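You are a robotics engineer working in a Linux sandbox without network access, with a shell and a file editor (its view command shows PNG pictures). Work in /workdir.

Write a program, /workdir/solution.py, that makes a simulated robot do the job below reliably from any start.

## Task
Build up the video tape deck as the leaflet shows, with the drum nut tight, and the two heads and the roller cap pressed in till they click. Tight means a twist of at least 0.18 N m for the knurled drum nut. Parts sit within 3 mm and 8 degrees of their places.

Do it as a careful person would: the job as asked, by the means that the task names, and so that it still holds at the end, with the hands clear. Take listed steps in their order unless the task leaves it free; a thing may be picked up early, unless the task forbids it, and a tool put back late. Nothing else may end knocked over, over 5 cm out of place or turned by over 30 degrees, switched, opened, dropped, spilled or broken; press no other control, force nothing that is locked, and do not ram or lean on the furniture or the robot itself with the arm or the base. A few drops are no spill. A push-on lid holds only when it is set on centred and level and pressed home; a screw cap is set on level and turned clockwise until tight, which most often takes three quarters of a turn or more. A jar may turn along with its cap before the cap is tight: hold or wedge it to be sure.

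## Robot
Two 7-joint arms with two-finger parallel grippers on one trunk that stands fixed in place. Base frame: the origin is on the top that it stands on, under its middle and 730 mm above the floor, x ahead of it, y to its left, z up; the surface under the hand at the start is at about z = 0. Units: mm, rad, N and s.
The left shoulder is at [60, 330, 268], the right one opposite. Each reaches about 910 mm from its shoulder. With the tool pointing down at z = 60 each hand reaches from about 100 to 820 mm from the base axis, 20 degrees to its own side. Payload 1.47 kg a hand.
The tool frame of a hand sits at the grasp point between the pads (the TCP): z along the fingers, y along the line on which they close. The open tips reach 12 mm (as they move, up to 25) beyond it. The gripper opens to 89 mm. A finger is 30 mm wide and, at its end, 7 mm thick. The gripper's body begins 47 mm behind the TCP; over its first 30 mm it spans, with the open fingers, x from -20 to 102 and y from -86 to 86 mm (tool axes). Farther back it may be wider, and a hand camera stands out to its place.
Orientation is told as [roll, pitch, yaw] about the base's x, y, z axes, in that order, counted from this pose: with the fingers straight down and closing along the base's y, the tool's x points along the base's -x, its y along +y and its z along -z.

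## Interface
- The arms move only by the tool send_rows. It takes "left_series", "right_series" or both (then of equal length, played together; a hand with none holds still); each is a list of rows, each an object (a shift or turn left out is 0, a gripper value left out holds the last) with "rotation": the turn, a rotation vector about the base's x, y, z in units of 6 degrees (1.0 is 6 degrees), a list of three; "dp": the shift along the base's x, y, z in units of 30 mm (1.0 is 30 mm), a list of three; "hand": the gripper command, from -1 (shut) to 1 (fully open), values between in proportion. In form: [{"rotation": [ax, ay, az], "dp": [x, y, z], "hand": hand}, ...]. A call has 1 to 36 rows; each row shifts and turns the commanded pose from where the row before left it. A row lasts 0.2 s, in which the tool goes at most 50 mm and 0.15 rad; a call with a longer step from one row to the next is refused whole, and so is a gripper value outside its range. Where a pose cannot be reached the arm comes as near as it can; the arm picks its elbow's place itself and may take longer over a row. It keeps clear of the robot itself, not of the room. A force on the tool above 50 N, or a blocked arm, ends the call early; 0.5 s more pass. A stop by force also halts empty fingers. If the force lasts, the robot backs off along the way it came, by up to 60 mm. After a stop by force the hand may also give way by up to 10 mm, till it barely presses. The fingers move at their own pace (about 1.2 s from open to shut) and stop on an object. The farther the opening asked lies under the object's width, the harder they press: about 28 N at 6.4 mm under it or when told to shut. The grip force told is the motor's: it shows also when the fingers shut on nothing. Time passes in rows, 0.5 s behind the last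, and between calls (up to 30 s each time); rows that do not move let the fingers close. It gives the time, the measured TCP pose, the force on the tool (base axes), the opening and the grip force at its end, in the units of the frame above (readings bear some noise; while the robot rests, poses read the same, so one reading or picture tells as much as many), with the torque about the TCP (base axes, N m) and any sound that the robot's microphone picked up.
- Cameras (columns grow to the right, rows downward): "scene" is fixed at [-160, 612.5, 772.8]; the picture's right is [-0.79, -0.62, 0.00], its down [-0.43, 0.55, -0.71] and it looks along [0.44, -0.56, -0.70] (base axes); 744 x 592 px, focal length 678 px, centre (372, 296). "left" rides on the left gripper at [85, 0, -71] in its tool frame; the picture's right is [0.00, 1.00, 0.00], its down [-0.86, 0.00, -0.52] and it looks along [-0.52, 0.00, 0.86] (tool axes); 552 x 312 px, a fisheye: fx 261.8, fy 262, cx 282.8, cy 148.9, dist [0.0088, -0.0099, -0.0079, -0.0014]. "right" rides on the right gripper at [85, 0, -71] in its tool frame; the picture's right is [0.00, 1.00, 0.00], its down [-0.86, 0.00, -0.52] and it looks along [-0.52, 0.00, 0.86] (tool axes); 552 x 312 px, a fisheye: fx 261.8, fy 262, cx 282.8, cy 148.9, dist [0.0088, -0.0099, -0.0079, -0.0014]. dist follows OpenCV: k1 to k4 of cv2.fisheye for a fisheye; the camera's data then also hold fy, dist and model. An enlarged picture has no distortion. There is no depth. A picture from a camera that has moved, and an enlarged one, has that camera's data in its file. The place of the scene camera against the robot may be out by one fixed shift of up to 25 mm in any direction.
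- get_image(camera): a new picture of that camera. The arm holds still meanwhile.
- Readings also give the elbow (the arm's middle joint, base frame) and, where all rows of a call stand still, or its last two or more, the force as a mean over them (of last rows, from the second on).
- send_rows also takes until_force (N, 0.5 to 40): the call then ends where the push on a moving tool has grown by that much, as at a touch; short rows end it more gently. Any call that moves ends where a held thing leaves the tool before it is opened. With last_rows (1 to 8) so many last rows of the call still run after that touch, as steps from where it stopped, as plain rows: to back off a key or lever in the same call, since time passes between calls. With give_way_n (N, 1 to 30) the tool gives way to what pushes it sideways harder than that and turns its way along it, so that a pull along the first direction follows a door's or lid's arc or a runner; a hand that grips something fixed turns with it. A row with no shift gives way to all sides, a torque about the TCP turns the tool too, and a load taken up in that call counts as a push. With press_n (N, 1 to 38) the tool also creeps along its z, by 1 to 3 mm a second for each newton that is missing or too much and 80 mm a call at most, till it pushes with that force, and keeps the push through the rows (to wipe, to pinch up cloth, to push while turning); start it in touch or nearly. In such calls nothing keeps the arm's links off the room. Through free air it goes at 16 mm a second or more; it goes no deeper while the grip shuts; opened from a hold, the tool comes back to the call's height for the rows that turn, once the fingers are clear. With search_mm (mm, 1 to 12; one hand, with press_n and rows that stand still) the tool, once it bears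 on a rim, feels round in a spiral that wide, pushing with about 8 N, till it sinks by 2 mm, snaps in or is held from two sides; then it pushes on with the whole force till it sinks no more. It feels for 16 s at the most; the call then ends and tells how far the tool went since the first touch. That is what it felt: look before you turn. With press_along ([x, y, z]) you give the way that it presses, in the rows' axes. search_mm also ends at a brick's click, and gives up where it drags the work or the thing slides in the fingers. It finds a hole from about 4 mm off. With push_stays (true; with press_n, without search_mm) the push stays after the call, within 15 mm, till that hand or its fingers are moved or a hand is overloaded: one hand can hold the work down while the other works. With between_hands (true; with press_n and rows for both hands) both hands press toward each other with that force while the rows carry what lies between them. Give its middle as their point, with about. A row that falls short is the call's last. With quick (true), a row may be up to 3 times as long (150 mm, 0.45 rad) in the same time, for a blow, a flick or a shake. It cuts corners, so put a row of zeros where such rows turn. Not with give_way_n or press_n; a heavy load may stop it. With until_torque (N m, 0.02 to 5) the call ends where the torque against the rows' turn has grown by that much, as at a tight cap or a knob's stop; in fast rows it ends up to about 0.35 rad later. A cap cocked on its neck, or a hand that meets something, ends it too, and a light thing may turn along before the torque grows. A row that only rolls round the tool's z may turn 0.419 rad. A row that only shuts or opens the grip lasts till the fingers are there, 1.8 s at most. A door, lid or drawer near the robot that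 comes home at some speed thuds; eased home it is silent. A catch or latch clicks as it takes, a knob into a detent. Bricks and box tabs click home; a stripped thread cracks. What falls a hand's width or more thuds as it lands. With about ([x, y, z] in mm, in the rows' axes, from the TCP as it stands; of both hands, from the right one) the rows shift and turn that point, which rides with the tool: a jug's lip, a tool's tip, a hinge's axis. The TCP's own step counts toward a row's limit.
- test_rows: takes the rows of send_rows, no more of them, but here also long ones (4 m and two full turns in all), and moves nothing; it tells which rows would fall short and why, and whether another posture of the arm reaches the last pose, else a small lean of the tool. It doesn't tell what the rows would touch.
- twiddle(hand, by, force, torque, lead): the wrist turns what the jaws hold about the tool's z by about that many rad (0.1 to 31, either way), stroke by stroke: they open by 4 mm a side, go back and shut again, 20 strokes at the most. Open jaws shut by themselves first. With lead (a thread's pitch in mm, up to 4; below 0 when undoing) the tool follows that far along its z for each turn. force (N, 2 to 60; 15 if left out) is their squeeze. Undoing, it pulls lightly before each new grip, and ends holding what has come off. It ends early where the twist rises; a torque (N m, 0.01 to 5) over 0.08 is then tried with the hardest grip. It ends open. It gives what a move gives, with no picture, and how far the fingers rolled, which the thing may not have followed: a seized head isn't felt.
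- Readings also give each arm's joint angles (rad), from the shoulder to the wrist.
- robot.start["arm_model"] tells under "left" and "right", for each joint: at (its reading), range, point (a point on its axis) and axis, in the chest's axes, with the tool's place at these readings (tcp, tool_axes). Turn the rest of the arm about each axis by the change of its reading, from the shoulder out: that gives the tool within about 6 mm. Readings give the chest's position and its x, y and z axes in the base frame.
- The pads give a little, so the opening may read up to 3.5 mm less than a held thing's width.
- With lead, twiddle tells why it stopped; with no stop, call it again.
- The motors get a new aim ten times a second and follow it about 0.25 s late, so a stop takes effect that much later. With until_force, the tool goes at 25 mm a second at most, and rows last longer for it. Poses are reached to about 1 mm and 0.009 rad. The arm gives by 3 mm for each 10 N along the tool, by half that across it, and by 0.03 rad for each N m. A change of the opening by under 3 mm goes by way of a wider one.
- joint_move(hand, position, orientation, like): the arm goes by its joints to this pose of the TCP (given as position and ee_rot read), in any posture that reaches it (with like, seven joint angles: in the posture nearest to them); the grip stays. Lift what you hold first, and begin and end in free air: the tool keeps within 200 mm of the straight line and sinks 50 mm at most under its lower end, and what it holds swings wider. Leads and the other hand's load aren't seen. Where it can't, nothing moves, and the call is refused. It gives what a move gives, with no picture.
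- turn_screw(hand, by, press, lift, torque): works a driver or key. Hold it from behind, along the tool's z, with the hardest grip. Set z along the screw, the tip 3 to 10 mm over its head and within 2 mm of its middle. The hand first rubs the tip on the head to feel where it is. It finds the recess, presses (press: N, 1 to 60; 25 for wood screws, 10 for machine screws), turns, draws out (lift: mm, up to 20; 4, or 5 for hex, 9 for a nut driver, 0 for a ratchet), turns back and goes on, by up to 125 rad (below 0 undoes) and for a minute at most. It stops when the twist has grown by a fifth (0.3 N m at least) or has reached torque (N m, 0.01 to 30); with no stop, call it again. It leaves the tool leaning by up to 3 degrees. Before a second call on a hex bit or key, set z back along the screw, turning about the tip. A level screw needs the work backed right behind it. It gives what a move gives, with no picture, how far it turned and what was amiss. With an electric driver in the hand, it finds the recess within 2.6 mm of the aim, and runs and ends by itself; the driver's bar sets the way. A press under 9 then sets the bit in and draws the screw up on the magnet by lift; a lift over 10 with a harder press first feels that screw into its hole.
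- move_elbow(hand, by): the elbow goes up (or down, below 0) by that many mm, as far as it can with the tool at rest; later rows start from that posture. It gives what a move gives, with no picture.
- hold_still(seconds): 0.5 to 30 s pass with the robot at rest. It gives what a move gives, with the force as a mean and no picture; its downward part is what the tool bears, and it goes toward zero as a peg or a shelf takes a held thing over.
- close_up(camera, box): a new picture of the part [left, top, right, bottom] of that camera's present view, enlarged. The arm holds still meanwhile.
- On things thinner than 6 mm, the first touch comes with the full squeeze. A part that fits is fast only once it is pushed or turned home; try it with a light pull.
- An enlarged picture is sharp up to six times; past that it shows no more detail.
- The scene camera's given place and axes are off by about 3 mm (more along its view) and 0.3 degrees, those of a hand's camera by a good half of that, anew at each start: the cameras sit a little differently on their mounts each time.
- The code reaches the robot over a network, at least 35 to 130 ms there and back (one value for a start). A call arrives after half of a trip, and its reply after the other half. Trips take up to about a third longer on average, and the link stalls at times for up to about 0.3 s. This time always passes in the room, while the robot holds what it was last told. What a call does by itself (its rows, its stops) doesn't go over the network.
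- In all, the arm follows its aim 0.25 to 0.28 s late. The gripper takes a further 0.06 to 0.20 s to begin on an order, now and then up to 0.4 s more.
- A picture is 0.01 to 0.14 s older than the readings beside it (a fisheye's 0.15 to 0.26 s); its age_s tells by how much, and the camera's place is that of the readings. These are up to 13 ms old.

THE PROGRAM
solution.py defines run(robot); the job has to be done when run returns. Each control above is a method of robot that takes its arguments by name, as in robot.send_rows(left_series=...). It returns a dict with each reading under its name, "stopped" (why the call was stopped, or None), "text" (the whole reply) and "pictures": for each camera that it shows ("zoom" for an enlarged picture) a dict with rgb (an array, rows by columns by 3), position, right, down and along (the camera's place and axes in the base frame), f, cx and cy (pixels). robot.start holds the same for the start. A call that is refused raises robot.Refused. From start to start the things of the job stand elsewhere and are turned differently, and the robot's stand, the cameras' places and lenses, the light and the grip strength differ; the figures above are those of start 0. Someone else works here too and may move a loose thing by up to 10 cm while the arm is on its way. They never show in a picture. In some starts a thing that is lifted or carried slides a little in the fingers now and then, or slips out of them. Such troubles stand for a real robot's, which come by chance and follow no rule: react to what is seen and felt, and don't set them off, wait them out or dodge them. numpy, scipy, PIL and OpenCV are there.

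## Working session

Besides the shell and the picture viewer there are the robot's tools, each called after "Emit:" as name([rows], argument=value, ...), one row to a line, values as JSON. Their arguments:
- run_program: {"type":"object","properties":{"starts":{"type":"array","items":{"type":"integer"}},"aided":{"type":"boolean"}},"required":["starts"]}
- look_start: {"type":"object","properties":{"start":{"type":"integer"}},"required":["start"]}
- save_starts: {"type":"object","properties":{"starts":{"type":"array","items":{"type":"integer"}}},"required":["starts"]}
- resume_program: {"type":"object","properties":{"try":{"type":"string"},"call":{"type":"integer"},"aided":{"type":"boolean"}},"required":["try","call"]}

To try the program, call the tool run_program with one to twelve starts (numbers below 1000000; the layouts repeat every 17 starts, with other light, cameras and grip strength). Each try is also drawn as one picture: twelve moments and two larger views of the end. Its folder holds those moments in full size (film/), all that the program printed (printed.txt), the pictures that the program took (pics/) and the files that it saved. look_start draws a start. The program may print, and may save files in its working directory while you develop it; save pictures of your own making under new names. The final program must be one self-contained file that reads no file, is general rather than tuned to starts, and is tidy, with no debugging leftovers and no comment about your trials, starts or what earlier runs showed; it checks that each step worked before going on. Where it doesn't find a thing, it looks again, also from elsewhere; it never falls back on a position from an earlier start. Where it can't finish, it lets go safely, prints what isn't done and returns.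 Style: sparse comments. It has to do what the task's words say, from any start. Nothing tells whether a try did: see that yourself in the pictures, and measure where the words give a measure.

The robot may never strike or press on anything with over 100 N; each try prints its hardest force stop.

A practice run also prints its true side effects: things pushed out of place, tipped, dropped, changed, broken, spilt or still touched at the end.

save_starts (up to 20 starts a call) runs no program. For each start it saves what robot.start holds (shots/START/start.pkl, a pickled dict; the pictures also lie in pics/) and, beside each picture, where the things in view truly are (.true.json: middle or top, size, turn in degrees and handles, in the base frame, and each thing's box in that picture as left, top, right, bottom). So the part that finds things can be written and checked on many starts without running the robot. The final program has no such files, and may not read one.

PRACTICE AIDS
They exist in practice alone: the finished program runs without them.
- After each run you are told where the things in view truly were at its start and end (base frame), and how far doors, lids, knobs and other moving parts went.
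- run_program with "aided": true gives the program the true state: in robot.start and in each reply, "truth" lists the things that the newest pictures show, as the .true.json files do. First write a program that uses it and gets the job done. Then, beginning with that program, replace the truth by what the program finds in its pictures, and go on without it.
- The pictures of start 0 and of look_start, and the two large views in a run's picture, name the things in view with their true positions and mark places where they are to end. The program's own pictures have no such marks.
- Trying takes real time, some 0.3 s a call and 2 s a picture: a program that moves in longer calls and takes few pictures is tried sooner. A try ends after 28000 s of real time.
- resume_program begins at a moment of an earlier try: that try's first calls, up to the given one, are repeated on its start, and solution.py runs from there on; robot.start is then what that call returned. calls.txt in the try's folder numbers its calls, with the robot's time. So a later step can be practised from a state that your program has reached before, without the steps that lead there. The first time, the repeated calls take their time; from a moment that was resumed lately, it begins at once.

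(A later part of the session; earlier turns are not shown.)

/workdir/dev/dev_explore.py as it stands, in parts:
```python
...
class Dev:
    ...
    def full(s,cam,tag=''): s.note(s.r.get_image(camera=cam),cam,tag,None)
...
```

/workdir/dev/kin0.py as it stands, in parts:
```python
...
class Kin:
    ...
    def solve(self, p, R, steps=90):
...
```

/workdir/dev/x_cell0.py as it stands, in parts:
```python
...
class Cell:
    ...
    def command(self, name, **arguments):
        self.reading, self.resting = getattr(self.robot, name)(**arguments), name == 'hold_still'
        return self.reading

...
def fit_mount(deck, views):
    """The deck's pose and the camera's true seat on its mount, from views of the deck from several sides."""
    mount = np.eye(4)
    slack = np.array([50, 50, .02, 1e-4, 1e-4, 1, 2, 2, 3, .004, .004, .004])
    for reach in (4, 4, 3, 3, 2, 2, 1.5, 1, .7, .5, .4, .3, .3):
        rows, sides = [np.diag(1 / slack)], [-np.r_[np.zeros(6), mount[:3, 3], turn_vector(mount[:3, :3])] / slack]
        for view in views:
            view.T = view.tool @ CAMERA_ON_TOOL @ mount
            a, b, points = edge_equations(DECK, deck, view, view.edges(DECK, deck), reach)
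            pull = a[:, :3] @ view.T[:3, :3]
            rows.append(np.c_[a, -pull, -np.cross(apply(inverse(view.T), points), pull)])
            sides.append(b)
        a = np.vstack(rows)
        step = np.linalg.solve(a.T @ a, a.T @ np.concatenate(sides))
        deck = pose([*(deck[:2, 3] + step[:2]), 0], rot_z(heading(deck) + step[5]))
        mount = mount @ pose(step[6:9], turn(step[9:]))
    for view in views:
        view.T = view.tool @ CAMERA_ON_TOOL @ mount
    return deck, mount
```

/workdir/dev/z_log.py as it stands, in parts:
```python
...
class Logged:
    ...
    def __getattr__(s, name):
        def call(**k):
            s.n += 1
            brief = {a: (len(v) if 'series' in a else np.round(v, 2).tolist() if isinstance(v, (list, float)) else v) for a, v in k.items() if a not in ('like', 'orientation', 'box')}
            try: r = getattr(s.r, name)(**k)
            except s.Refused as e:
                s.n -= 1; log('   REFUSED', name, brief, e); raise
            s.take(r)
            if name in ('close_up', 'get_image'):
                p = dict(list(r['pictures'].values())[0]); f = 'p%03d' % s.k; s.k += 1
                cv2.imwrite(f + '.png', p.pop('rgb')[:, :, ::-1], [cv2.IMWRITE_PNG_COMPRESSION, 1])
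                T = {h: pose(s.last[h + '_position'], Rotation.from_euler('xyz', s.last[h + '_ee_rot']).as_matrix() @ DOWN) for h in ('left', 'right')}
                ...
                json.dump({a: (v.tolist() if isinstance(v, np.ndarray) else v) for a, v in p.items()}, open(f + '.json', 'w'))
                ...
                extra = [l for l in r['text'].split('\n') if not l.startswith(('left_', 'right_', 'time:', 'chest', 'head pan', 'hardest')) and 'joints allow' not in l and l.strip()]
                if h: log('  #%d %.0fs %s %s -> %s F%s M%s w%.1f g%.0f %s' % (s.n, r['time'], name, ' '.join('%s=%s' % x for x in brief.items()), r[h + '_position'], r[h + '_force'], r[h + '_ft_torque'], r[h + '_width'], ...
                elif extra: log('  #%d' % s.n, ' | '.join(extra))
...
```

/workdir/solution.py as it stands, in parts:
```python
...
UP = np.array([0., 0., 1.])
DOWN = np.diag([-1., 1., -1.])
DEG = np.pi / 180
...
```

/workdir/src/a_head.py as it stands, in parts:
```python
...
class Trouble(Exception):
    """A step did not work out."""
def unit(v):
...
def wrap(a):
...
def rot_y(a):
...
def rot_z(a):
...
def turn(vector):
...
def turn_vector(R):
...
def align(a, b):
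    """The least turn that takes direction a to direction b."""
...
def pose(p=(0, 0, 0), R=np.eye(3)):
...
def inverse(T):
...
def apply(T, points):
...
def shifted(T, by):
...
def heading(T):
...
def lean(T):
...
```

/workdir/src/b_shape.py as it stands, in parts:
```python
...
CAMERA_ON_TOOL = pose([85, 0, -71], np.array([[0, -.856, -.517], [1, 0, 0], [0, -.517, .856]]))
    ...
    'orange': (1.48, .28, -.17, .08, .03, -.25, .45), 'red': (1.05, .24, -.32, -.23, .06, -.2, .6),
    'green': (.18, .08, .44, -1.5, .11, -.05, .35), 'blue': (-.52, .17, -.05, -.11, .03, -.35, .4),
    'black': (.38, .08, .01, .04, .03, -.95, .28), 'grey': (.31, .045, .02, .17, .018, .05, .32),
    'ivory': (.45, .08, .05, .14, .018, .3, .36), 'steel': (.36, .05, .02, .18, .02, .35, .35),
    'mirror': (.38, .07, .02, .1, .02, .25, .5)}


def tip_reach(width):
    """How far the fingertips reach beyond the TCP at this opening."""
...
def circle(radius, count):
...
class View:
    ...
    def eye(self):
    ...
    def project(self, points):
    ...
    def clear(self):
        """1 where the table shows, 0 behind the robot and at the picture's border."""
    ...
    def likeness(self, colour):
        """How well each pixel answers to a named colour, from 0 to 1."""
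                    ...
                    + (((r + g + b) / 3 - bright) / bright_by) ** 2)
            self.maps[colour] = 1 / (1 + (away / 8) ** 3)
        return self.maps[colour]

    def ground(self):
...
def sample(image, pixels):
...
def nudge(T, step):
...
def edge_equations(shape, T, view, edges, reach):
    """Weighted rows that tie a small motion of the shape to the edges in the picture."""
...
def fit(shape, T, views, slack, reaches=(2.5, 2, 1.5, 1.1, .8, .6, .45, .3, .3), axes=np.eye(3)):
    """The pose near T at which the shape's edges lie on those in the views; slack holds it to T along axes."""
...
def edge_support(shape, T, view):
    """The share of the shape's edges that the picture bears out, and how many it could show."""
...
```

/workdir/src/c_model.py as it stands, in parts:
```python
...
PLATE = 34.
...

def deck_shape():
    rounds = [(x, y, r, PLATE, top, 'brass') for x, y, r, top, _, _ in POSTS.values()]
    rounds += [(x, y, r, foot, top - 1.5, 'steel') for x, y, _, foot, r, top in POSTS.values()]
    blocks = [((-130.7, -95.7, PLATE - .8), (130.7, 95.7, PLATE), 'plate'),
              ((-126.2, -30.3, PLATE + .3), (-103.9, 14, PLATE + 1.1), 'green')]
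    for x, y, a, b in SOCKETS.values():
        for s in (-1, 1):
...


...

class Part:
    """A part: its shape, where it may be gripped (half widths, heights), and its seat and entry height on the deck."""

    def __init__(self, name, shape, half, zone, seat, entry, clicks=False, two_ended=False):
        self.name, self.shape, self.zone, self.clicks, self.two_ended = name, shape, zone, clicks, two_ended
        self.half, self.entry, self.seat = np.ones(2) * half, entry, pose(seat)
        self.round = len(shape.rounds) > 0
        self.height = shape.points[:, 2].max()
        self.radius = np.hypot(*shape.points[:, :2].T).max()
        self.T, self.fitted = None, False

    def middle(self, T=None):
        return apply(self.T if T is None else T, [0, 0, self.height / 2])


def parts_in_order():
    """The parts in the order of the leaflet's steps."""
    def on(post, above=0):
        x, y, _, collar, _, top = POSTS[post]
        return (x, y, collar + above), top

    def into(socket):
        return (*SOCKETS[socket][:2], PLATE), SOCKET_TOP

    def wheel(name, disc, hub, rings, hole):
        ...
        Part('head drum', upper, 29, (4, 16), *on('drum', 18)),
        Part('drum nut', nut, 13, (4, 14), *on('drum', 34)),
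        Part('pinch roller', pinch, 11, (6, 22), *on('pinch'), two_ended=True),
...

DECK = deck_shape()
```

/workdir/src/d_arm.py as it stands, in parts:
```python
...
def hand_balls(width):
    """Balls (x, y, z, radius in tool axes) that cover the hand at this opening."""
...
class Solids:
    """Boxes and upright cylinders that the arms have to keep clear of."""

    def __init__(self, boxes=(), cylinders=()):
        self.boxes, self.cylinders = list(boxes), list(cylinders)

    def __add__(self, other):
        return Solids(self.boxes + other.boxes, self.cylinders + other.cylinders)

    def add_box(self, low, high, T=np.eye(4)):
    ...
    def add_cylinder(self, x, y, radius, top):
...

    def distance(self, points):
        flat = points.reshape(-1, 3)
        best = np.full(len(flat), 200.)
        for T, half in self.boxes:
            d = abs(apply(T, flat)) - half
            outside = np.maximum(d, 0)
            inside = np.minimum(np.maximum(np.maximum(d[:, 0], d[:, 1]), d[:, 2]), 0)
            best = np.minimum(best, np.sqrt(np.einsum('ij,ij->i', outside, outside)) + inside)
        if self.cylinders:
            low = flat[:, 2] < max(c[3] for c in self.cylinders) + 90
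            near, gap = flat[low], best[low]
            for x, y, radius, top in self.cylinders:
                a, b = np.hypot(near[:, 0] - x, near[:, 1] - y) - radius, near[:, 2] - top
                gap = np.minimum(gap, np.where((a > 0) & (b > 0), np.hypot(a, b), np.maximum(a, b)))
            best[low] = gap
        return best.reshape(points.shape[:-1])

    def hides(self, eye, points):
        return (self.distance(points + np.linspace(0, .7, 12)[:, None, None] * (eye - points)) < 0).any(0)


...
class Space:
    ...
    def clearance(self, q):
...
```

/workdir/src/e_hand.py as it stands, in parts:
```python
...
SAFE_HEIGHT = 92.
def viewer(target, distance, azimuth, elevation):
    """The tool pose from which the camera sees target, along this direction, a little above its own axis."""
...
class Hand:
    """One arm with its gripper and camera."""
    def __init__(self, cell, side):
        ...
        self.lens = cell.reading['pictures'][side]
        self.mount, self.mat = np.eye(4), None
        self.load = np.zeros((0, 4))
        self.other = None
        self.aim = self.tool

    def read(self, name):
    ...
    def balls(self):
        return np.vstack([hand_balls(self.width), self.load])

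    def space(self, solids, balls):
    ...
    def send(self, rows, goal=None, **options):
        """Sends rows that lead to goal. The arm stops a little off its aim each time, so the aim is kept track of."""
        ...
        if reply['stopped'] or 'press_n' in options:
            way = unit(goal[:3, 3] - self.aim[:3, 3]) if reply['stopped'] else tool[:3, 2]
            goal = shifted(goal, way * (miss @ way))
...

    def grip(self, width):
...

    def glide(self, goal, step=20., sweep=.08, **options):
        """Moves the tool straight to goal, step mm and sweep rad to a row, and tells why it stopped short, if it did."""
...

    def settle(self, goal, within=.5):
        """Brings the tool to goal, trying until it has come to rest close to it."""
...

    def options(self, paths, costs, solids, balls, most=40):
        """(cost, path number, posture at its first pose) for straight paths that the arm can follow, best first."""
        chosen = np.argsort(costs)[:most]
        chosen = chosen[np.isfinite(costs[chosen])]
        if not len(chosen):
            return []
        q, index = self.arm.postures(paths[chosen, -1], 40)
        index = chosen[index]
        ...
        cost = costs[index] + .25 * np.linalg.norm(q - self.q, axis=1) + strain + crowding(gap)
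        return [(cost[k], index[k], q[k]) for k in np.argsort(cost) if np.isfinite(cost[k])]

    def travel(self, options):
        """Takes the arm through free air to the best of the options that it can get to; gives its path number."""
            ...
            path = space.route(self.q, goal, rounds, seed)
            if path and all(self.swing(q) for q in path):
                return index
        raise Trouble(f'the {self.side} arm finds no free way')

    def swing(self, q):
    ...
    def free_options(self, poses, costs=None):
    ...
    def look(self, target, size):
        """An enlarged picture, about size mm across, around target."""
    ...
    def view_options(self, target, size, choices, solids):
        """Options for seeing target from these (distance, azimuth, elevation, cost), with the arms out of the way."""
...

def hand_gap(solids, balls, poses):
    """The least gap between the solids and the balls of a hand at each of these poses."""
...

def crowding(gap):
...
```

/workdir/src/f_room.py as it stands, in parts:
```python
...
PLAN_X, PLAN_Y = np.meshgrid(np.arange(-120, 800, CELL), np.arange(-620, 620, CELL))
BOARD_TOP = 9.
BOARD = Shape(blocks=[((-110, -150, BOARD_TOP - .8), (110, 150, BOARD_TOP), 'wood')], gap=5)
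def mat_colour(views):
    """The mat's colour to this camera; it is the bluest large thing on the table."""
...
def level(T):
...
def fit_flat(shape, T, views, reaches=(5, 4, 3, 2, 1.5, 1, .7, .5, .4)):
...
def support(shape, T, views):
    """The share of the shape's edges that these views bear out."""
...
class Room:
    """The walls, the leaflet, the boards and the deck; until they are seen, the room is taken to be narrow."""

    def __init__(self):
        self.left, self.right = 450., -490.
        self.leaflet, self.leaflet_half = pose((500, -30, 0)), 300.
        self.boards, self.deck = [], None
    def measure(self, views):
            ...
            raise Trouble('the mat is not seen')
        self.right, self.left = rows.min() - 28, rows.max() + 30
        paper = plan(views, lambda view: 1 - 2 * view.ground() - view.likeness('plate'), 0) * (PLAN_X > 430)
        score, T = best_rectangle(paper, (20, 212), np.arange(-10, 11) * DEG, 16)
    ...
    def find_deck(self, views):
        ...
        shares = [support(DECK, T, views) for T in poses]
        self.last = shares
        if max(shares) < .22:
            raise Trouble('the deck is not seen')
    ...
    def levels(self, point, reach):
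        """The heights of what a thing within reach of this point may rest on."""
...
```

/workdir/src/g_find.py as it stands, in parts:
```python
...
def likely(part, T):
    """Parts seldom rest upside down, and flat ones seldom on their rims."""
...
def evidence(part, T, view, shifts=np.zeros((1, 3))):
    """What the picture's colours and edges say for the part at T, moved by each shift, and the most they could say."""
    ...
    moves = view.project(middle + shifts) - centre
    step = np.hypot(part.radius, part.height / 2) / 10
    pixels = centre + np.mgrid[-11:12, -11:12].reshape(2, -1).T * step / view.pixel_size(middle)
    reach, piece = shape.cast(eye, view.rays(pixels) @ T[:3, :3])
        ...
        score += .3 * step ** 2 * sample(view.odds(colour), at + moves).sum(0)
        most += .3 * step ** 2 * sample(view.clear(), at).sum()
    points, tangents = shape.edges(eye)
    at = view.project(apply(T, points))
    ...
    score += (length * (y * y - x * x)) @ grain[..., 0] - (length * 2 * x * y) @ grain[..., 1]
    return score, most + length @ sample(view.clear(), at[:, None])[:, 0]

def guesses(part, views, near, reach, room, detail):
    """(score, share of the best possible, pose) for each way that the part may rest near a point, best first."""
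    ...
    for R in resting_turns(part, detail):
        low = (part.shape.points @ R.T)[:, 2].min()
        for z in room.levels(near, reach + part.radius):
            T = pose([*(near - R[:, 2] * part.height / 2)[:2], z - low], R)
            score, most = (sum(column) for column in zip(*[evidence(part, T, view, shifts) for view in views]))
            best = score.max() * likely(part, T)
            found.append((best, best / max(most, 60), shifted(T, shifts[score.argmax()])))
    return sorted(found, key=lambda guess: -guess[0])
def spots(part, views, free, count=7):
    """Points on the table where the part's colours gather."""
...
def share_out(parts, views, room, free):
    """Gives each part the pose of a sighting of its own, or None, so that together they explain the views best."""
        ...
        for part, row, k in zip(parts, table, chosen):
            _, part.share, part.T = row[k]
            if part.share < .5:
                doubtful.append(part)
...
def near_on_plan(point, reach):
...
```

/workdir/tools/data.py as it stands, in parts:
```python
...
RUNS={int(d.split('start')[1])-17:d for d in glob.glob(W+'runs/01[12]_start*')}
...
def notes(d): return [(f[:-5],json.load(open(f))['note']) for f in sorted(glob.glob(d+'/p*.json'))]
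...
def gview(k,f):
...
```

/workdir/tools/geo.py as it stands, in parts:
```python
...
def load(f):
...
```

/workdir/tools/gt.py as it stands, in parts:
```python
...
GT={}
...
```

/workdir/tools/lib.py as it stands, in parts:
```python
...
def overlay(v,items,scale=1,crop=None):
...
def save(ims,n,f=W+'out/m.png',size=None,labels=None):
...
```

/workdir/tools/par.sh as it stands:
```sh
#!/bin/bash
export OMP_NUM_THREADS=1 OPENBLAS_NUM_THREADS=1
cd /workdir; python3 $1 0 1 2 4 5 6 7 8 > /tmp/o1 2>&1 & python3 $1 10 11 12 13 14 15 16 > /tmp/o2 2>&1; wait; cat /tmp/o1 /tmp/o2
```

```bash
cd /workdir; python3 - <<'EOF'
s=open('src/b_shape.py').read()
s=s.replace('''            self.maps[colour] = 1 / (1 + (away / 8) ** 3)
''','''            glare = np.clip((smooth[..., 0] - 215) / 40, 0, .8) * (colour in SHINY)
            self.maps[colour] = np.maximum(1 / (1 + (away / 8) ** 3), glare)
''')
s=s.replace('''.25, .5)}
''','''.25, .5)}
SHINY = 'plate', 'brass', 'amber', 'green', 'steel', 'mirror'
''',1)
open('src/b_shape.py','w').write(s)
EOF
tools/par.sh tools/t_surv.py
cat > tools/t_close.py <<'EOF'
exec(open('/workdir/tools/data.py').read())
for k in map(int,sys.argv[1:]):
    t0=time.time(); G=GT[k]; r=Room(); r.__dict__=pickle.load(open(W+'out/surv%d.pkl'%k,'rb'))[0]; P=parts_in_order(); line=[]; rng=np.random.default_rng(k)
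    for p,g in zip(P,G['parts']):
        vs=[gview(k,f) for f in g['views']]
        if not vs: continue
        near=p.middle(g['T'])+rng.uniform(-4,4,3)
        T,share,sup=pin_down(p,vs,near,7,r,1)
        d=np.linalg.norm(p.middle(T)-p.middle(g['T'])); c=T[:3,2]@g['T'][:3,2]; a=np.arccos(min(abs(c) if p.two_ended else c,1))/DEG
        if not p.round: a=max(a,np.arccos(min(abs(T[:3,0]@g['T'][:3,0]),1))/DEG)
        line.append('%d/%d%s'%(100*share,100*sup,'' if d<.7 and a<2 else '(%s n%d %.1f %.0f° t%d)'%(p.name[:7],len(vs),d,a,g['t']['tilt'])))
    print(k,' '.join(line),'%.0fs'%(time.time()-t0),flush=True)
EOF
cat >> src/g_find.py <<'EOF'


def settled(part, T, room):
    """T with the part laid flat on what it rests on, if it nearly is so."""
    ends = np.vstack([np.eye(3), -np.eye(3)])
    up = T[2, :3] * [1, 1, 0] if part.round and abs(T[2, 2]) < .5 else ends[(ends @ T[2, :3]).argmax()]
    R = align(T[:3, :3] @ unit(up), UP) @ T[:3, :3]
    flat = pose(part.middle(T) - R[:, 2] * part.height / 2, R)
    low = apply(flat, part.shape.points)[:, 2].min()
    drop = min((low - z for z in room.levels(part.middle(T), part.radius)), key=abs)
    return shifted(flat, -drop * UP) if unit(up) @ T[2, :3] > np.cos(5 * DEG) and abs(drop) < 2.5 else None


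def refine(part, T, views, room):
    T = fit(part.shape, T, views, [3, 3, 1.5, .15, .15, .15], (2, 1.5, 1.1, .8, .6, .45))
    flat = settled(part, T, room)
    if flat is None:
        return fit(part.shape, T, views, [3, 3, 1.5, .1, .1, .1], (.6, .45, .3))
    return fit(part.shape, flat, views, [3, 3, .05, .001, .001, .1], (1, .7, .5, .4, .3, .3))


def pin_down(part, views, near, reach, room, detail):
    """The part's pose near a point, the share of the evidence for it, and the share of its edges seen."""
    found = []
    for _, _, T in guesses(part, views, near, reach, room, detail)[:6]:
        T = refine(part, T, views, room)
        score, most = (sum(column) for column in zip(*[evidence(part, T, view) for view in views]))
        edges = support(part.shape, T, views)
        found.append((score[0] * likely(part, T) * (edges + .3), T, score[0] / max(most, 60), edges))
    return max(found, key=lambda f: f[0])[1:]
EOF
tools/par.sh tools/t_close.py
```

```text
0 69 71 64 87 85 69 80 73 68 46 78 69 77 68 26s
1 78 70 83 86 71 59 81 86 65(guide roller 5) 77 77 67 59 81 17s
2 77 67 78 86 71 68 83 51(guide roller 9) 59 73 78 67 77 70 18s
4 44 55 83 75(head drum 1013) 83 62 78 46 45(guide roller 4) 75 80 66 65 63 20s
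5 88 57(erase head 4) 70 80 92 64 69 65 64 71 80 61 78 82 21s
6 78 69 52 78 89 71 80 80 75 63 80 68 73 80 20s
7 71 72 86 61 90 58 80 86 59 63 78 51 76 84 20s
8 70 62 82 82 90 66 81 76 56 72 78 62 77 59 20s
10 57 68 69(lower drum 4) 52 85 70 81 53(guide roller 4) 46 71 78 67 81 79 22s
11 75 73 77 60 75 59 80 74 68 68 80 69 77 86 18s
12 82 74 78 90 84 58 77 70 65 73 80 66 74 89 16s
13 56 71 80 85 85 66 77 59 72 72 78 70 53 76 14s
14 59 78 51 84 89 61 82 86 46 74 79 69 77 84 15s
15 69 76 81 80 76 64 80 90 65 78 78 63 75 77 16s
16 82 54 85 84 67 65 83 81 55 70 79 67 70 80 19s
0 95/95 88/71 68/87 90/81 75/57 87/76 87/66(roller  n2 1.0 6° t0) 87/81 88/84 69/47 70/42 87/77 83/67 77/57 13s
1 94/93 95/89 87/82 93/87 79/74 83/65 82/68 77/77 89/85 72/43(small g n2 1.0 5° t0) 83/71 82/64 78/54 10s
2 91/80(sound h n1 9.0 180° t0) 72/73 89/88 91/87 76/59 87/76 85/64(roller  n2 1.2 6° t0) 76/79 71/84 69/39 70/37 83/71 81/67 82/55 11s
4 58/73 91/87 85/89 45/87 81/58 82/72 86/68(roller  n2 1.1 5° t0) 72/80 70/79 66/41(small g n2 1.3 7° t0) 68/38 84/70 81/68 78/51 13s
5 96/93 93/91(erase h n1 9.0 0° t0) 73/85 83/82 85/54 80/59 85/62(roller  n2 1.1 6° t0) 63/63(guide r n2 0.7 2° t90) 83/81 66/41 71/39 82/73 81/71 83/55 15s
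6 74/81 77/67(erase h n1 0.7 3° t90) 89/85 83/75 70/60 88/76 84/58(roller  n2 1.0 6° t0) 86/79 88/79 60/39(small g n2 0.4 2° t35) 71/40 72/77 79/66 79/57 16s
7 96/96 77/68 87/88 72/75 84/56 85/69 85/52(roller  n2 2.5 9° t0) 82/80 72/80 68/38(small g n2 0.5 3° t29) 73/32 77/66 81/65 84/55 15s
8 91/94 91/86(erase h n1 9.3 1° t0) 86/88 90/89 84/59 86/75 78/58(roller  n2 2.5 8° t0) 76/75 87/80 69/45 72/40 82/69 82/68 79/61 11s
10 68/63 90/85(erase h n1 8.4 179° t0) 78/79 47/77 83/62 86/76 88/70(roller  n2 0.8 5° t0) 71/79 64/78 40/46 72/40(large g n2 5.3 1° t0) 86/74 84/71 81/57 15s
11 80/71(sound h n1 3.0 95° t0) 96/91(erase h n1 3.4 4° t90) 90/87 88/80 78/58 86/75(pinch r n2 1.5 1° t0) 84/62(roller  n2 0.4 6° t0) 87/81 87/77 66/40 72/38 87/74 81/67 84/56 12s
12 93/93 74/81 85/86 90/87 78/55 79/58(pinch r n2 1.1 5° t90) 83/60(roller  n2 1.0 6° t0) 88/82 90/83 69/44 71/40 82/70 74/66 83/61 12s
13 66/63 79/78 83/88 85/79 82/58 87/76 84/65(roller  n2 0.9 7° t0) 88/81 67/61 68/44 71/43 84/69 82/68 77/59 12s
14 94/97 96/90 50/84 77/75 85/60 82/78 83/69 75/79 74/76(guide r n2 0.7 0° t0) 70/45 72/40 83/69 80/68 82/53 14s
15 74/69 81/82 88/84 89/87 77/59 86/72 84/64(roller  n2 0.7 5° t0) 84/81 81/80 70/42 71/33 77/65 82/65 84/53 17s
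16 71/71 91/85 88/87 87/79 80/71 88/69 80/59(roller  n2 2.6 9° t0) 77/79 89/83 70/40 69/33 82/64 81/65 82/58 14s
```

```bash
cd /workdir; python3 - <<'EOF'
s=open('src/b_shape.py').read()
s=s.replace("'amber', 'green', 'steel', 'mirror'\n","'amber', 'steel', 'mirror'\n")
open('src/b_shape.py','w').write(s)
s=open('src/g_find.py').read()
a=s.index("def settled(")
s=s[:a]+'''def laid_flat(part, T, room):
    """The nearest pose in which the part lies flat on what is under it, and the angle between the two."""
    ends = np.vstack([np.eye(3), -np.eye(3)])
    up = unit(T[2, :3] * [1, 1, 0]) if part.round and abs(T[2, 2]) < .7 else ends[(ends @ T[2, :3]).argmax()]
    R = align(T[:3, :3] @ up, UP) @ T[:3, :3]
    flat = pose(part.middle(T) - R[:, 2] * part.height / 2, R)
    drop = apply(flat, part.shape.points)[:, 2].min() - room.levels(part.middle(T), 0)[-1]
    return shifted(flat, -drop * UP), np.arccos(min(up @ T[2, :3], 1))


def pin_down(part, views, near, reach, room, detail):
    """The part's pose near a point, the share of the evidence for it, and the share of its edges seen."""
    found = []
    for _, _, T in guesses(part, views, near, reach, room, detail)[:6]:
        T = fit(part.shape, T, views, [3, 3, 1.5, .15, .15, .15], (2, 1.5, 1.1, .8, .6, .45, .3))
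        flat, tilt = laid_flat(part, T, room)
        on_edge = len(room.levels(part.middle(T), part.radius * .9)) > 1
        poses = [(T, .8 if tilt < 6 * DEG or not on_edge else .93)]
        if tilt < 20 * DEG:
            poses.append((fit(part.shape, flat, views, [3, 3, .05, .001, .001, .1], (1.5, 1, .7, .5, .4, .3, .3)), 1))
        for T, prior in poses:
            score, most = (sum(column) for column in zip(*[evidence(part, T, view) for view in views]))
            edges = support(part.shape, T, views)
            found.append((score[0] * likely(part, T) * prior * (edges + .3), T, score[0] / max(most, 60), edges))
    return max(found, key=lambda f: f[0])[1:]
'''
open('src/g_find.py','w').write(s)
s=open('tools/t_close.py').read()
s=s.replace("(%s n%d %.1f %.0f° t%d)'%(p.name[:7],len(vs),d,a,g['t']['tilt'])","(%s n%d %.1f/%.1f %.0f° t%d/%.0f)'%(p.name[:7],len(vs),d,np.linalg.norm(p.middle(T)-g['t']['centre']),a,g['t']['tilt'],lean(T)/DEG)")
s=s.replace("line.append('%d/%d%s'%(100*share,100*sup,","line.append('%s'%(")
open('tools/t_close.py','w').write(s)
EOF
tools/par.sh tools/t_surv.py | grep '('; tools/par.sh tools/t_close.py | sed 's/  */ /g'
```

```text
1 78 70 83 86 71 59 81 86 65(guide roller 5) 77 77 67 59 81 20s
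2 77 67 78 86 71 68 83 51(guide roller 9) 59 73 78 67 77 70 22s
4 44 55 83 75(head drum 1013) 83 62 78 46 45(guide roller 4) 75 80 66 65 63 24s
5 88 57(erase head 4) 70 80 92 64 69 65 64 71 80 61 78 82 22s
10 57 68 69(lower drum 4) 52 85 70 81 53(guide roller 4) 46 71 78 67 81 79 22s
0 (grey re n2 0.7/1.4 0° t20/21) 14s
1 12s
2 15s
4 15s
5 (pinch r n2 0.3/0.8 2° t90/90) (guide r n2 0.7/0.4 2° t90/90) 16s
6 (erase h n1 0.7/0.5 3° t90/90) (small g n2 0.4/1.2 2° t35/37) 15s
7 (small g n2 0.5/0.5 3° t29/29) 15s
8 13s
10 (erase h n1 0.1/0.9 180° t0/180) 15s
11 (erase h n1 0.4/0.7 179° t90/90) (roller n2 0.7/0.6 0° t0/0) 15s
12 (pinch r n2 0.7/0.8 1° t90/90) 14s
13 14s
14 (guide r n2 0.7/0.6 0° t0/0) 15s
15 14s
16 14s
```

```bash
cd /workdir; cat > /tmp/a.py <<'EOF'
exec(open('/workdir/tools/data.py').read())
k=4;G=GT[k]; vs=[gview(k,f) for f,n in notes(RUNS[k]) if n=='tile']; P=parts_in_order(); p=P[3]
Ts=pickle.load(open(W+'out/surv4.pkl','rb'))[1]; ims=[]
for T in (Ts[3],G['parts'][3]['T']):
    X=p.middle(T); print(X)
    v=max(vs,key=lambda view:sample(view.clear(), view.project(X + circle(p.radius, 8))[None]).mean()+ .5 * unit(view.eye - X)[2])
    ims.append(overlay(v,[(p.shape,T)],2,(X,120)))
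    rgb=v.rgb; v.rgb=(np.dstack([v.likeness('mirror'),v.likeness('green'),v.ground()])*255).astype(np.uint8); ims.append(overlay(v,[],2,(X,120))); v.rgb=rgb
    print(sample(v.rgb,v.project(apply(T,[[[17,0,16],[-17,0,16]]]))),v.mat)
save(ims,4,size=240)
EOF
python3 /tmp/a.py
```

```text
[ -49.2  -462.8    26.09]
[[[159 172 167]
  [158 172 166]]] [ 91. 122. 147.]
[420.89 434.57  13.22]
[[[ 27  62  32]
  [ 85 148 110]]] [ 82. 106. 131.]
```

View /workdir/out/m.png

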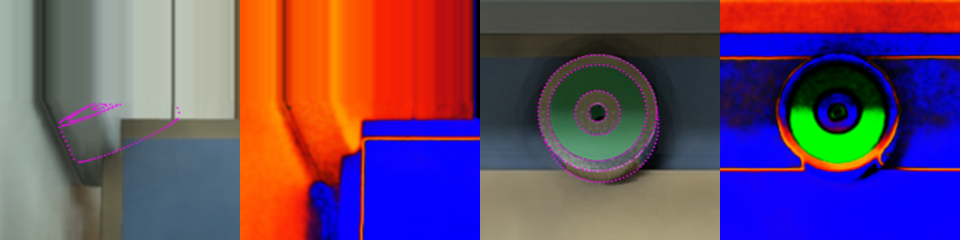

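```bash
cd /workdir; python3 - <<'EOF'
s=open('src/b_shape.py').read()
s=s.replace("'green': (.18, .08, .44, -1.5, .11, -.05, .35)","'green': (.18, .1, .46, -1.5, .13, -.2, .5)")
open('src/b_shape.py','w').write(s)

s=open('src/f_room.py').read()
s=s.replace("self.left, self.right = 450., -490.","self.left, self.right, self.back = 450., -490., -100.")
s=s.replace("        self.right, self.left = rows.min() - 28, rows.max() + 30\n","        self.right, self.left, self.back = rows.min() - 28, rows.max() + 30, PLAN_X[0, (mat > .5).sum(0) > 30].min()\n")
s=s.replace("        self.last = shares\n","")
open('src/f_room.py','w').write(s)

s=open('src/c_model.py').read()
s=s.replace("def deck_shape():","def deck_shape(with_plate):")
s=s.replace('''    blocks = [((-130.7, -95.7, PLATE - .8), (130.7, 95.7, PLATE), 'plate'),
              ((-126.2, -30.3, PLATE + .3), (-103.9, 14, PLATE + 1.1), 'green')]
''','''    blocks = [((-126.2, -30.3, PLATE + .3), (-103.9, 14, PLATE + 1.1), 'green')]
    blocks += [((-130.7, -95.7, PLATE - .8), (130.7, 95.7, PLATE), 'plate')] * with_plate
''')
s=s.replace("DECK = deck_shape()","DECK, FITTINGS = deck_shape(True), deck_shape(False)")
a=s.index("class Part:"); b=s.index("def parts_in_order")
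s=s[:a]+'''class Part:
    """A part: its shape, where it is gripped (half widths, heights), and its seat and entry height on the deck."""

    def __init__(self, name, shape, half, zone, seat, entry, clicks=False, two_ended=False, screws=False):
        self.name, self.shape, self.half, self.zone = name, shape, np.ones(2) * half, zone
        self.seat, self.entry = pose(seat), entry - seat[2]
        self.clicks, self.two_ended, self.screws = clicks, two_ended, screws
        self.round = len(shape.rounds) > 0
        self.height = shape.points[:, 2].max()
        self.radius = np.hypot(*shape.points[:, :2].T).max()
        self.bulk = np.hypot(self.radius, self.height / 2)
        self.flip = pose((0, 0, self.height), rot_y(np.pi))
        self.spins = np.array([pose(R=rot_z(a * DEG)) for a in range(0, 360, 15 if self.round else 180)])
        self.T, self.fitted, self.handled, self.not_at = None, False, False, []

    def middle(self, T=None):
        return apply(self.T if T is None else T, [0, 0, self.height / 2])

    def resting(self, point, R):
        """The pose, turned by R, with the middle over point and the lowest edge at its height."""
        return pose([*(point - R[:, 2] * self.height / 2)[:2], point[2] - (self.shape.points @ R[2]).min()], R)


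'''+s[b:]
s=s.replace("*on('drum', 34)),","*on('drum', 34), screws=True),")
open('src/c_model.py','w').write(s)

s=open('src/g_find.py').read()
s=s.replace("    step = np.hypot(part.radius, part.height / 2) / 10\n","    step = part.bulk / 10\n")
s=s.replace("        most += .3 * step ** 2 * sample(view.clear(), at).sum()\n","        most += .3 * step ** 2 * (.7 * sample(view.clear(), at) + .3).sum()\n")
s=s.replace("most + length @ sample(view.clear(), at[:, None])[:, 0]","most + length @ (.7 * sample(view.clear(), at[:, None])[:, 0] + .3)")
s=s.replace('''        low = (part.shape.points @ R.T)[:, 2].min()
''','').replace("T = pose([*(near - R[:, 2] * part.height / 2)[:2], z - low], R)","T = part.resting(np.r_[near[:2], z], R)")
s=s.replace("best / max(most, 60)","best / most").replace("score[0] / max(most, 60)","score[0] / most")
s=s.replace('''    R = align(T[:3, :3] @ up, UP) @ T[:3, :3]
    flat = pose(part.middle(T) - R[:, 2] * part.height / 2, R)
    drop = apply(flat, part.shape.points)[:, 2].min() - room.levels(part.middle(T), 0)[-1]
    return shifted(flat, -drop * UP), np.arccos(min(up @ T[2, :3], 1))
''','''    under = np.r_[part.middle(T)[:2], room.levels(part.middle(T), 0)[-1]]
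    return part.resting(under, align(T[:3, :3] @ up, UP) @ T[:3, :3]), np.arccos(min(up @ T[2, :3], 1))
''')
s=s.replace('''    found = []
    for point in spots(part, views, free):''','''    found = []
    for point in part.not_at[-2:]:
        free = free & ~near_on_plan(point, 12)
    for point in spots(part, views, free):''')
s=s.replace("_, part.share, part.T = row[k]\n            if part.share < .5:","_, share, part.T = row[k]\n            if share < .5:")
open('src/g_find.py','w').write(s)

s=open('src/d_arm.py').read()
s=s.replace('''    def __init__(self, boxes=(), cylinders=()):
        self.boxes, self.cylinders = list(boxes), list(cylinders)

    def __add__(self, other):
        return Solids(self.boxes + other.boxes, self.cylinders + other.cylinders)
''','''    def __init__(self):
        self.boxes, self.cylinders = [], []
''')
s=s.replace('''    def distance(self, points):
        flat''','''    def add_shape(self, shape, T):
        for x, y, r, z0, z1 in shape.rounds[shape.rounds[:, 4] - shape.rounds[:, 3] > 1]:
            if lean(T) < .03:
                top = apply(T, [x, y, z1])
                self.add_cylinder(top[0], top[1], r, top[2])
            else:
                self.add_box((x - r, y - r, z0), (x + r, y + r, z1), T)
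        for low, high in shape.blocks[np.ptp(shape.blocks, axis=1).min(1) > .5]:
            self.add_box(low, high, T)

    def distance(self, points):
        flat''')
a=s.index("    def distance(self, points):"); b=s.index("    def hides(self, eye, points):")
s=s[:a]+'''    def distance(self, points):
        flat = points.reshape(-1, 3)
        best = np.full(len(flat), 200.)
        low = np.flatnonzero(flat[:, 2] < 180)
        near = flat[low]
        for T, half in self.boxes:
            among = slice(None) if half.max() > 160 or half[2] > 30 else low
            d = abs(apply(T, flat[among])) - half
            outside = np.maximum(d, 0)
            inside = np.minimum(np.maximum(np.maximum(d[:, 0], d[:, 1]), d[:, 2]), 0)
            best[among] = np.minimum(best[among], np.sqrt(np.einsum('ij,ij->i', outside, outside)) + inside)
        for x, y, radius, top in self.cylinders:
            a, b = np.hypot(near[:, 0] - x, near[:, 1] - y) - radius, near[:, 2] - top
            best[low] = np.minimum(best[low], np.where((a > 0) & (b > 0), np.hypot(a, b), np.maximum(a, b)))
        return best.reshape(points.shape[:-1])

'''+s[b:]
open('src/d_arm.py','w').write(s)

s=open('src/e_hand.py').read()
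s=s.replace("way = unit(goal[:3, 3] - self.aim[:3, 3]) if reply['stopped'] else tool[:3, 2]","way = UP if 'press_n' in options else unit(goal[:3, 3] - self.aim[:3, 3])")
s=s.replace('''        self.load = np.zeros((0, 4))
        self.other = None
''','''        self.part, self.held, self.hold = None, None, None
        self.other, self.parked = None, False
''')
s=s.replace('''        return np.vstack([hand_balls(self.width), self.load])
''','''        load = [np.r_[self.part.middle(self.held), self.part.bulk]] if self.part else []
        return np.vstack([hand_balls(self.width), *load])
''')
s=s.replace('''    def glide(self''','''    def press(self, force, rows=6):
        """Presses straight down, and tells whether something clicked."""
        reply = self.send([{}] * rows, press_n=force, press_along=[0, 0, -1])
        return any(word in str(reply.get('heard')) for word in ('snap', 'click'))

    def glide(self''')
s=s.replace('''    def settle(self''','''    def creep(self, goal):
        """Moves to goal near things, and gives up at a touch."""
        if self.glide(goal, 5, .04, until_force=5):
            raise Trouble('the hand met something')

    def rise(self):
        """Lifts the hand straight up into free air."""
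        goal = raised(self.aim, self.balls())
        if goal[2, 3] > self.aim[2, 3] + 3 and self.glide(goal, 5, until_force=12):
            raise Trouble('the hand was stopped as it rose')

    def settle(self''')
s=s.replace('''    def options(self, paths, costs, solids, balls, most=40):
        """(cost, path number, posture at its first pose) for straight paths that the arm can follow, best first."""
        chosen = np.argsort(costs)[:most]
        chosen = chosen[np.isfinite(costs[chosen])]
        if not len(chosen):
            return []
        q, index''','''    def options(self, paths, costs, solids, balls):
        """(cost, path number, posture at its first pose) for straight paths that the arm can follow, best first."""
        order, found = np.argsort(costs)[:min(np.isfinite(costs).sum(), 160)], []
        for first in range(0, len(order), 32):
            if not found or found[0][0] > costs[order[first]] + 2:
                found += self.options_among(order[first:first + 32], paths, costs, solids, balls)
                found.sort(key=lambda option: option[0])
        return found

    def options_among(self, chosen, paths, costs, solids, balls):
        q, index''')
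s=s.replace("for k in np.argsort(cost) if np.isfinite(cost[k])]","for k in np.flatnonzero(np.isfinite(cost))]")
s=s.replace("            if path and all(self.swing(q) for q in path):\n","            self.parked = False\n            if path and all(self.swing(q) for q in path):\n")
s=s.replace('''def hand_gap(''','''def raised(T, balls):
    """T, lifted if need be until the balls are in free air."""
    return shifted(T, UP * max(SAFE_HEIGHT + 12 - (apply(T, balls[:, :3])[:, 2] - balls[:, 3]).min(), 0))


def hand_gap(''')
open('src/e_hand.py','w').write(s)
EOF
git init -q 2>/dev/null; cat > src/h_cell.py <<'EOF'
# ---------------------------------------------------------------- looking round

class Cell:
    """The robot, and what it knows of the room and the parts."""

    def __init__(self, robot):
        self.robot, self.reading, self.resting = robot, robot.start, False
        self.room, self.parts, self.surveys = Room(), parts_in_order(), 0
        self.hands = [Hand(self, 'left'), Hand(self, 'right')]
        self.hands[0].other, self.hands[1].other = self.hands[::-1]
        self.hand = self.hands[1]

    def command(self, name, **arguments):
        self.reading, self.resting = getattr(self.robot, name)(**arguments), name == 'hold_still'
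        return self.reading

    def rest(self):
        if not self.resting:
            self.command('hold_still', seconds=.5)

    def park(self, hand):
        if not hand.parked:
            side = np.sign(hand.arm.shoulder[1])
            hand.travel(hand.free_options([pose((x, side * y, 520), rot_z(a * DEG) @ DOWN)
                                           for x, y in ((230, 380), (300, 350)) for a in range(0, 360, 45)]))
            hand.parked = True

    def use(self, hand):
        """Makes this the working hand; the other one gets out of the way."""
        try:
            self.park(hand.other)
        except Trouble:
            self.park(hand)
            self.park(hand.other)
        self.hand = hand
        return hand

    def hands_for(self, point):
        return sorted(self.hands, key=lambda hand: abs(point[1] - hand.arm.shoulder[1]) - 150 * (hand is self.hand))

    def things(self, but=None):
        """Shapes and poses of the deck's fittings and of the parts that stand about or are fitted."""
        parts = [(p.shape, self.room.deck @ p.seat if p.fitted else p.T) for p in self.parts if p is not but]
        return [(FITTINGS, self.room.deck)] + [(shape, T) for shape, T in parts if T is not None]

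    def obstacles(self, but=None):
        solids = self.room.solids()
        for board in self.room.boards:
            solids.add_box((-110, -150, 0), (110, 150, BOARD_TOP), board)
        solids.add_box((-135, -100, 0), (135, 100, PLATE), self.room.deck)
        for shape, T in self.things(but):
            solids.add_shape(shape, T)
        return solids

    def view(self, target, size, choices, solids=Solids()):
        """A picture of target from the best of these (distance, azimuth, elevation, cost)."""
        self.hand.travel(self.hand.view_options(target, min(size, 380 if size > 200 else 60), choices, solids))
        return self.hand.look(target, size)

    def tiles(self, points):
        """Wide pictures from above these points, as far as the working hand gets there."""
        choices = [(distance, a * DEG, elevation * DEG, cost) for a in range(0, 360, 90)
                   for distance, elevation, cost in ((400, 90, 0), (420, 78, .4), (450, 66, 1.2))]
        views = []
        for x, y in points:
            try:
                views.append(self.view(np.array([x, y, 10.]), 380, choices))
            except Trouble:
                continue
        if not views:
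            raise Trouble('the hand gets to no place to look from')
        return views

    def survey(self):
        """Looks over the whole table, each time from other places, for the boards, the deck and the loose parts."""
        shift = circle(35 * min(self.surveys, 1), 5)[2 * self.surveys % 5]
        self.surveys += 1
        seen = {}
        for hand in (self.hand, self.hand.other):
            side = np.sign(self.use(hand).arm.shoulder[1])
            seen[hand] = self.tiles([(x + shift[0], side * y + shift[1]) for x, y in ((170, 350), (170, 110), (470, 110), (470, 350))])
            hand.mat = mat_colour(seen[hand])
            for view in seen[hand]:
                view.mat = hand.mat
        views = sum(seen.values(), [])
        self.room.measure(views)
        self.room.find_deck(views)
        for hand in (self.hand, self.hand.other):
            if not hand.calibrated:
                self.calibrate(self.use(hand))
                for view in seen[hand]:
                    view.T = view.tool @ CAMERA_ON_TOOL @ hand.mount
        self.room.boards = [fit_flat(BOARD, board, views) for board in self.room.boards]
        self.find_parts(views)

    def find_parts(self, views):
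        room, loose = self.room, [part for part in self.parts if not part.fitted]
        for part in loose:
            part.T = None
        fixed = room.solids(-50)
        if self.surveys == 1 or not any(part.handled for part in loose):
            fixed.add_box((-135, -100, 0), (135, 100, PLATE), room.deck)
        for view in views:
            view.covers, view.maps = view.covers + [(fixed, np.eye(4))] + self.things(), {}
        free = fixed.distance(np.dstack([PLAN_X, PLAN_Y, 0 * PLAN_X + 20])) > 4
        share_out(loose, views, room, free & (PLAN_X > room.back) & (PLAN_Y < room.left - 10) & (PLAN_Y > room.right + 10))

    def find_deck(self):
        """Looks for the deck round the place where it was."""
        self.room.find_deck(self.tiles(self.room.deck[:2, 3] + circle(70, 3)[:, :2]))

    def calibrate(self, hand):
        """Finds how the camera sits on the hand, from pictures of the deck from four sides."""
        for attempt in range(4):
            target, views = apply(self.room.deck, [0, 0, PLATE]), []
            for side in range(20 * attempt, 360, 90):
                choices = [((side + a) * DEG, e * DEG, abs(a) / 20 + (e - 62) / 10) for a in range(-60, 61, 20) for e in (62, 72, 82, 95)]
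                hand.travel(hand.free_options([viewer(target, 270, a, e) for a, e, _ in choices], [c[2] for c in choices]))
                views.append(hand.look(target, 300))
            deck, mount = fit_mount(self.room.deck, views)
            if min(support(DECK, deck, [view]) for view in views) > .42:
                self.room.deck, hand.mount, hand.calibrated = deck, mount, True
                return
            self.find_deck()
        raise Trouble('the camera cannot be matched to the deck')

    def inspect(self, part):
        """Settles a loose part's pose from two close pictures; gives these, or none if the part isn't there."""
        solids, views = self.obstacles(part), []
        point, reach = part.middle(), 12
        for heights in ((230, 88, 0), (260, 76, .6), (300, 64, 1.5)), ((220, 52, 0), (250, 60, .5), (300, 50, .8), (300, 70, 2)):
            choices = [(d, a * DEG, e * DEG, cost + self.view_cost(part, views, a * DEG, e * DEG))
                       for d, e, cost in heights for a in range(0, 360, 20)]
            views.append(self.view(point, 110, choices, solids))
            views[-1].covers += [(shape, T) for shape, T in self.things(part) if shape is FITTINGS or np.linalg.norm(T[:3, 3] - point) < 150]
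            part.T, share, edges = pin_down(part, views, point, reach, self.room, 1)
            if .2 < share < .62 and len(views) > 1:
                part.T, share, edges = pin_down(part, views, point, reach, self.room, 2)
            if share < .24 + .05 * len(views) or edges < .14 + .06 * len(views):
                part.not_at.append(point)
                part.T = None
                return []
            point, reach = part.middle(), 6
        return views

    @staticmethod
    def view_cost(part, views, azimuth, elevation):
        """A second picture should come from another side than the first, and show a head's marks."""
        if not views:
            return 0
        back = UP * np.sin(elevation) - np.array([np.cos(azimuth), np.sin(azimuth), 0]) * np.cos(elevation)
        first = unit(views[0].eye - part.middle())
        cost = max(30 - np.arccos(min(back @ first, 1)) / DEG, 0) / 5
        if not part.round:
            face = part.T[:3, np.ptp(part.shape.blocks[-1], axis=0).argmin()]
            cost += 10 * max(.55 - max(abs(face @ back), abs(face @ first)), 0)
        return cost


def fit_mount(deck, views):
    """The deck's pose and the camera's true seat on its mount, from views of the deck from several sides."""
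    mount = np.eye(4)
    slack = np.array([50, 50, .02, 1e-4, 1e-4, 1, 2, 2, 3, .004, .004, .004])
    for reach in (5, 4, 4, 3, 3, 2, 2, 1.5, 1, .7, .5, .4, .3, .3):
        rows, sides = [np.diag(1 / slack)], [-np.r_[np.zeros(6), mount[:3, 3], turn_vector(mount[:3, :3])] / slack]
        for view in views:
            a, b, points = edge_equations(DECK, deck, view, view.edges(DECK, deck), reach)
            pull = a[:, :3] @ view.T[:3, :3]
            rows.append(np.c_[a, -pull, -np.cross(apply(inverse(view.T), points), pull)])
            sides.append(b)
        a = np.vstack(rows)
        step = np.linalg.solve(a.T @ a, a.T @ np.concatenate(sides))
        deck, mount = level(nudge(deck, step[:6])), mount @ pose(step[6:9], turn(step[9:]))
        for view in views:
            view.T = view.tool @ CAMERA_ON_TOOL @ mount
    return deck, mount
EOF
sed -i 's/self.mount, self.mat = np.eye(4), None/self.mount, self.calibrated, self.mat = np.eye(4), False, None/' src/e_hand.py
cat > src/i_grasp.py <<'EOF'
# ---------------------------------------------------------------- planning a grip

PAD_HALF = 15.


class Hold:
    """A way to grip a part: the tool's pose in the part's axes, the width between the fingers, and a cost."""

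    def __init__(self, part, T, width, pitch, cost):
        self.T, self.width, self.pitch, self.cost = T, width, pitch, cost
        self.depth = tip_reach(width) - apply(inverse(T), part.shape.points)[:, 2].min()


def holds(part, over_end):
    """Ways to grip the part from its top end, or from its bottom end; best first."""
    half, (low, high), end = part.half, part.zone, np.eye(4)
    floors = [(low, 0), (low + 3, .4)] + [(3, .6)] * (low > 4 and part.radius < 2 * half.max())
    contact = (max(low - 3, 0) if len(floors) < 3 else 0), high
    if over_end:
        end, floors, contact = part.flip, [(3, 0), (6, .4)], (0, part.height)
        if part.round:
            radius, z0, z1 = part.shape.rounds[part.shape.rounds[:, 2].argmax(), 2:]
            half, contact = (radius, radius), (part.height - z1, part.height - z0)
    found = []
    for side in range(1 if part.round else 2):
        width, across = 2 * half[1 - side], 0 if part.round else half[side] - 2
        touch = np.array([(x, 0, z) for x in (-across, 0, across) for z in np.linspace(*contact, 40)])
        for pitch in np.arange(-75, 76, 15) * DEG:
            R = rot_y(pitch) @ DOWN
            for offset in (0, -5, 5, -10, 10):
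                for floor, cost in floors:
                    tip = np.array([offset, 0, floor + PAD_HALF * abs(np.sin(pitch))])
                    on_pad = (touch - tip) @ R
                    on_pad = touch[(abs(on_pad[:, 0]) < PAD_HALF - 2) & (on_pad[:, 2] < 0) & (on_pad[:, 2] > -35)]
                    length = np.ptp(on_pad[:, 2]) if len(on_pad) else 0
                    if length > 4.5:
                        T = end @ pose(R=rot_z(side * np.pi / 2)) @ pose(tip - tip_reach(width) * R[:, 2], R)
                        found.append(Hold(part, T, width, pitch, cost + abs(offset) / 8 + max(11 - length, 0) / 3))
    return sorted(found, key=lambda hold: hold.cost)


class Reach:
    """The ways for a hand to come, with a hold, to a part at one of several poses."""

    def __init__(self, hand, part, hold, poses, costs, solids, sweep=0.):
        self.poses, grips = poses, poses @ hold.T
        tilt = np.arccos(np.clip(-grips[:, 2, 2], -1, 1))
        costs = np.where(tilt < 80 * DEG, costs + (tilt / (40 * DEG)) ** 2, np.inf)
        self.openings, fingers = np.zeros(len(poses)), np.full(len(poses), np.inf)
        live = np.flatnonzero(np.isfinite(costs))
        for extra, cost in ((14, 0), (7, 1)) if len(live) else ():
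            balls = np.vstack([hand_balls(hold.width + e) for e in (0, extra)])
            balls = balls[balls[:, 3] < 12]
            gap = np.min([hand_gap(solids, balls, grips[live] @ pose((0, 0, -back))) for back in (0, hold.depth / 2, hold.depth)], 0)
            cost = np.where(gap > .8, cost + np.maximum(2.5 - gap, 0) + np.maximum(10 - gap, 0) / 10, np.inf)
            better = live[cost < fingers[live]]
            self.openings[better], fingers[better] = hold.width + extra, cost[cost < fingers[live]]
        self.hand, self.part, self.hold, self.solids, self.sweep = hand, part, hold, solids, sweep
        self.grips, self.costs = grips, costs + fingers

    def options(self, loaded):
        """Options for Hand.travel; a loaded hand comes straight down, an empty one along its fingers."""
        balls = hand_balls(self.hold.width + 14)
        bulk = balls[balls[:, 3] > 12]
        if loaded:
            balls = np.vstack([balls, np.r_[self.part.middle(inverse(self.hold.T)), self.part.bulk]])
            paths = [[raised(grip, balls), grip] for grip in self.grips]
        else:
            paths = [[raised(before(grip, self.hold), balls), before(grip, self.hold), grip] for grip in self.grips]
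        if self.sweep:
            paths = [path + [rolled(path[-1], -self.sweep)] for path in paths]
        return self.hand.options(np.array(paths), self.costs + crowding(hand_gap(self.solids, bulk, self.grips)), self.solids, bulk)


def before(grip, hold):
    """The tool's pose with the fingertips a little short of the part."""
    return grip @ pose((0, 0, -hold.depth - 10))


def rolled(T, angle):
    return pose(T[:3, 3], rot_z(angle) @ T[:3, :3])


def twins(part):
    """The poses that the part has to all appearances."""
    T = part.T
    if part.round and lean(T) > .02:
        T = pose(T[:3, 3], rot_z(np.arctan2(T[1, 2], T[0, 2])) @ rot_y(lean(T)))
    return np.concatenate([T @ part.spins] + [T @ part.flip @ part.spins] * part.two_ended)


def free_places(cell, part, near):
    """Poses, and their costs, in which the part could be set down on the table nearer to upright than it is."""
    points = np.array([(x, y, BOARD_TOP + 45) for x in range(170, 540, 20) for y in range(-380, 381, 20)], float)
    solids = cell.obstacles(part)
    solids.add_box((-135, -100, 0), (135, 100, 60), cell.room.deck)
    for other in cell.parts:
        if other is not part and other.T is not None and not other.fitted:
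            solids.add_cylinder(*other.middle()[:2], other.bulk, 60)
    costs = np.linalg.norm(points - near, axis=1) / 400 + np.hypot(points[:, 0] - 360, abs(points[:, 1]) - 250) / 150
    usable = np.flatnonzero(solids.distance(points) > max(part.bulk + 15, 40))
    chosen = []
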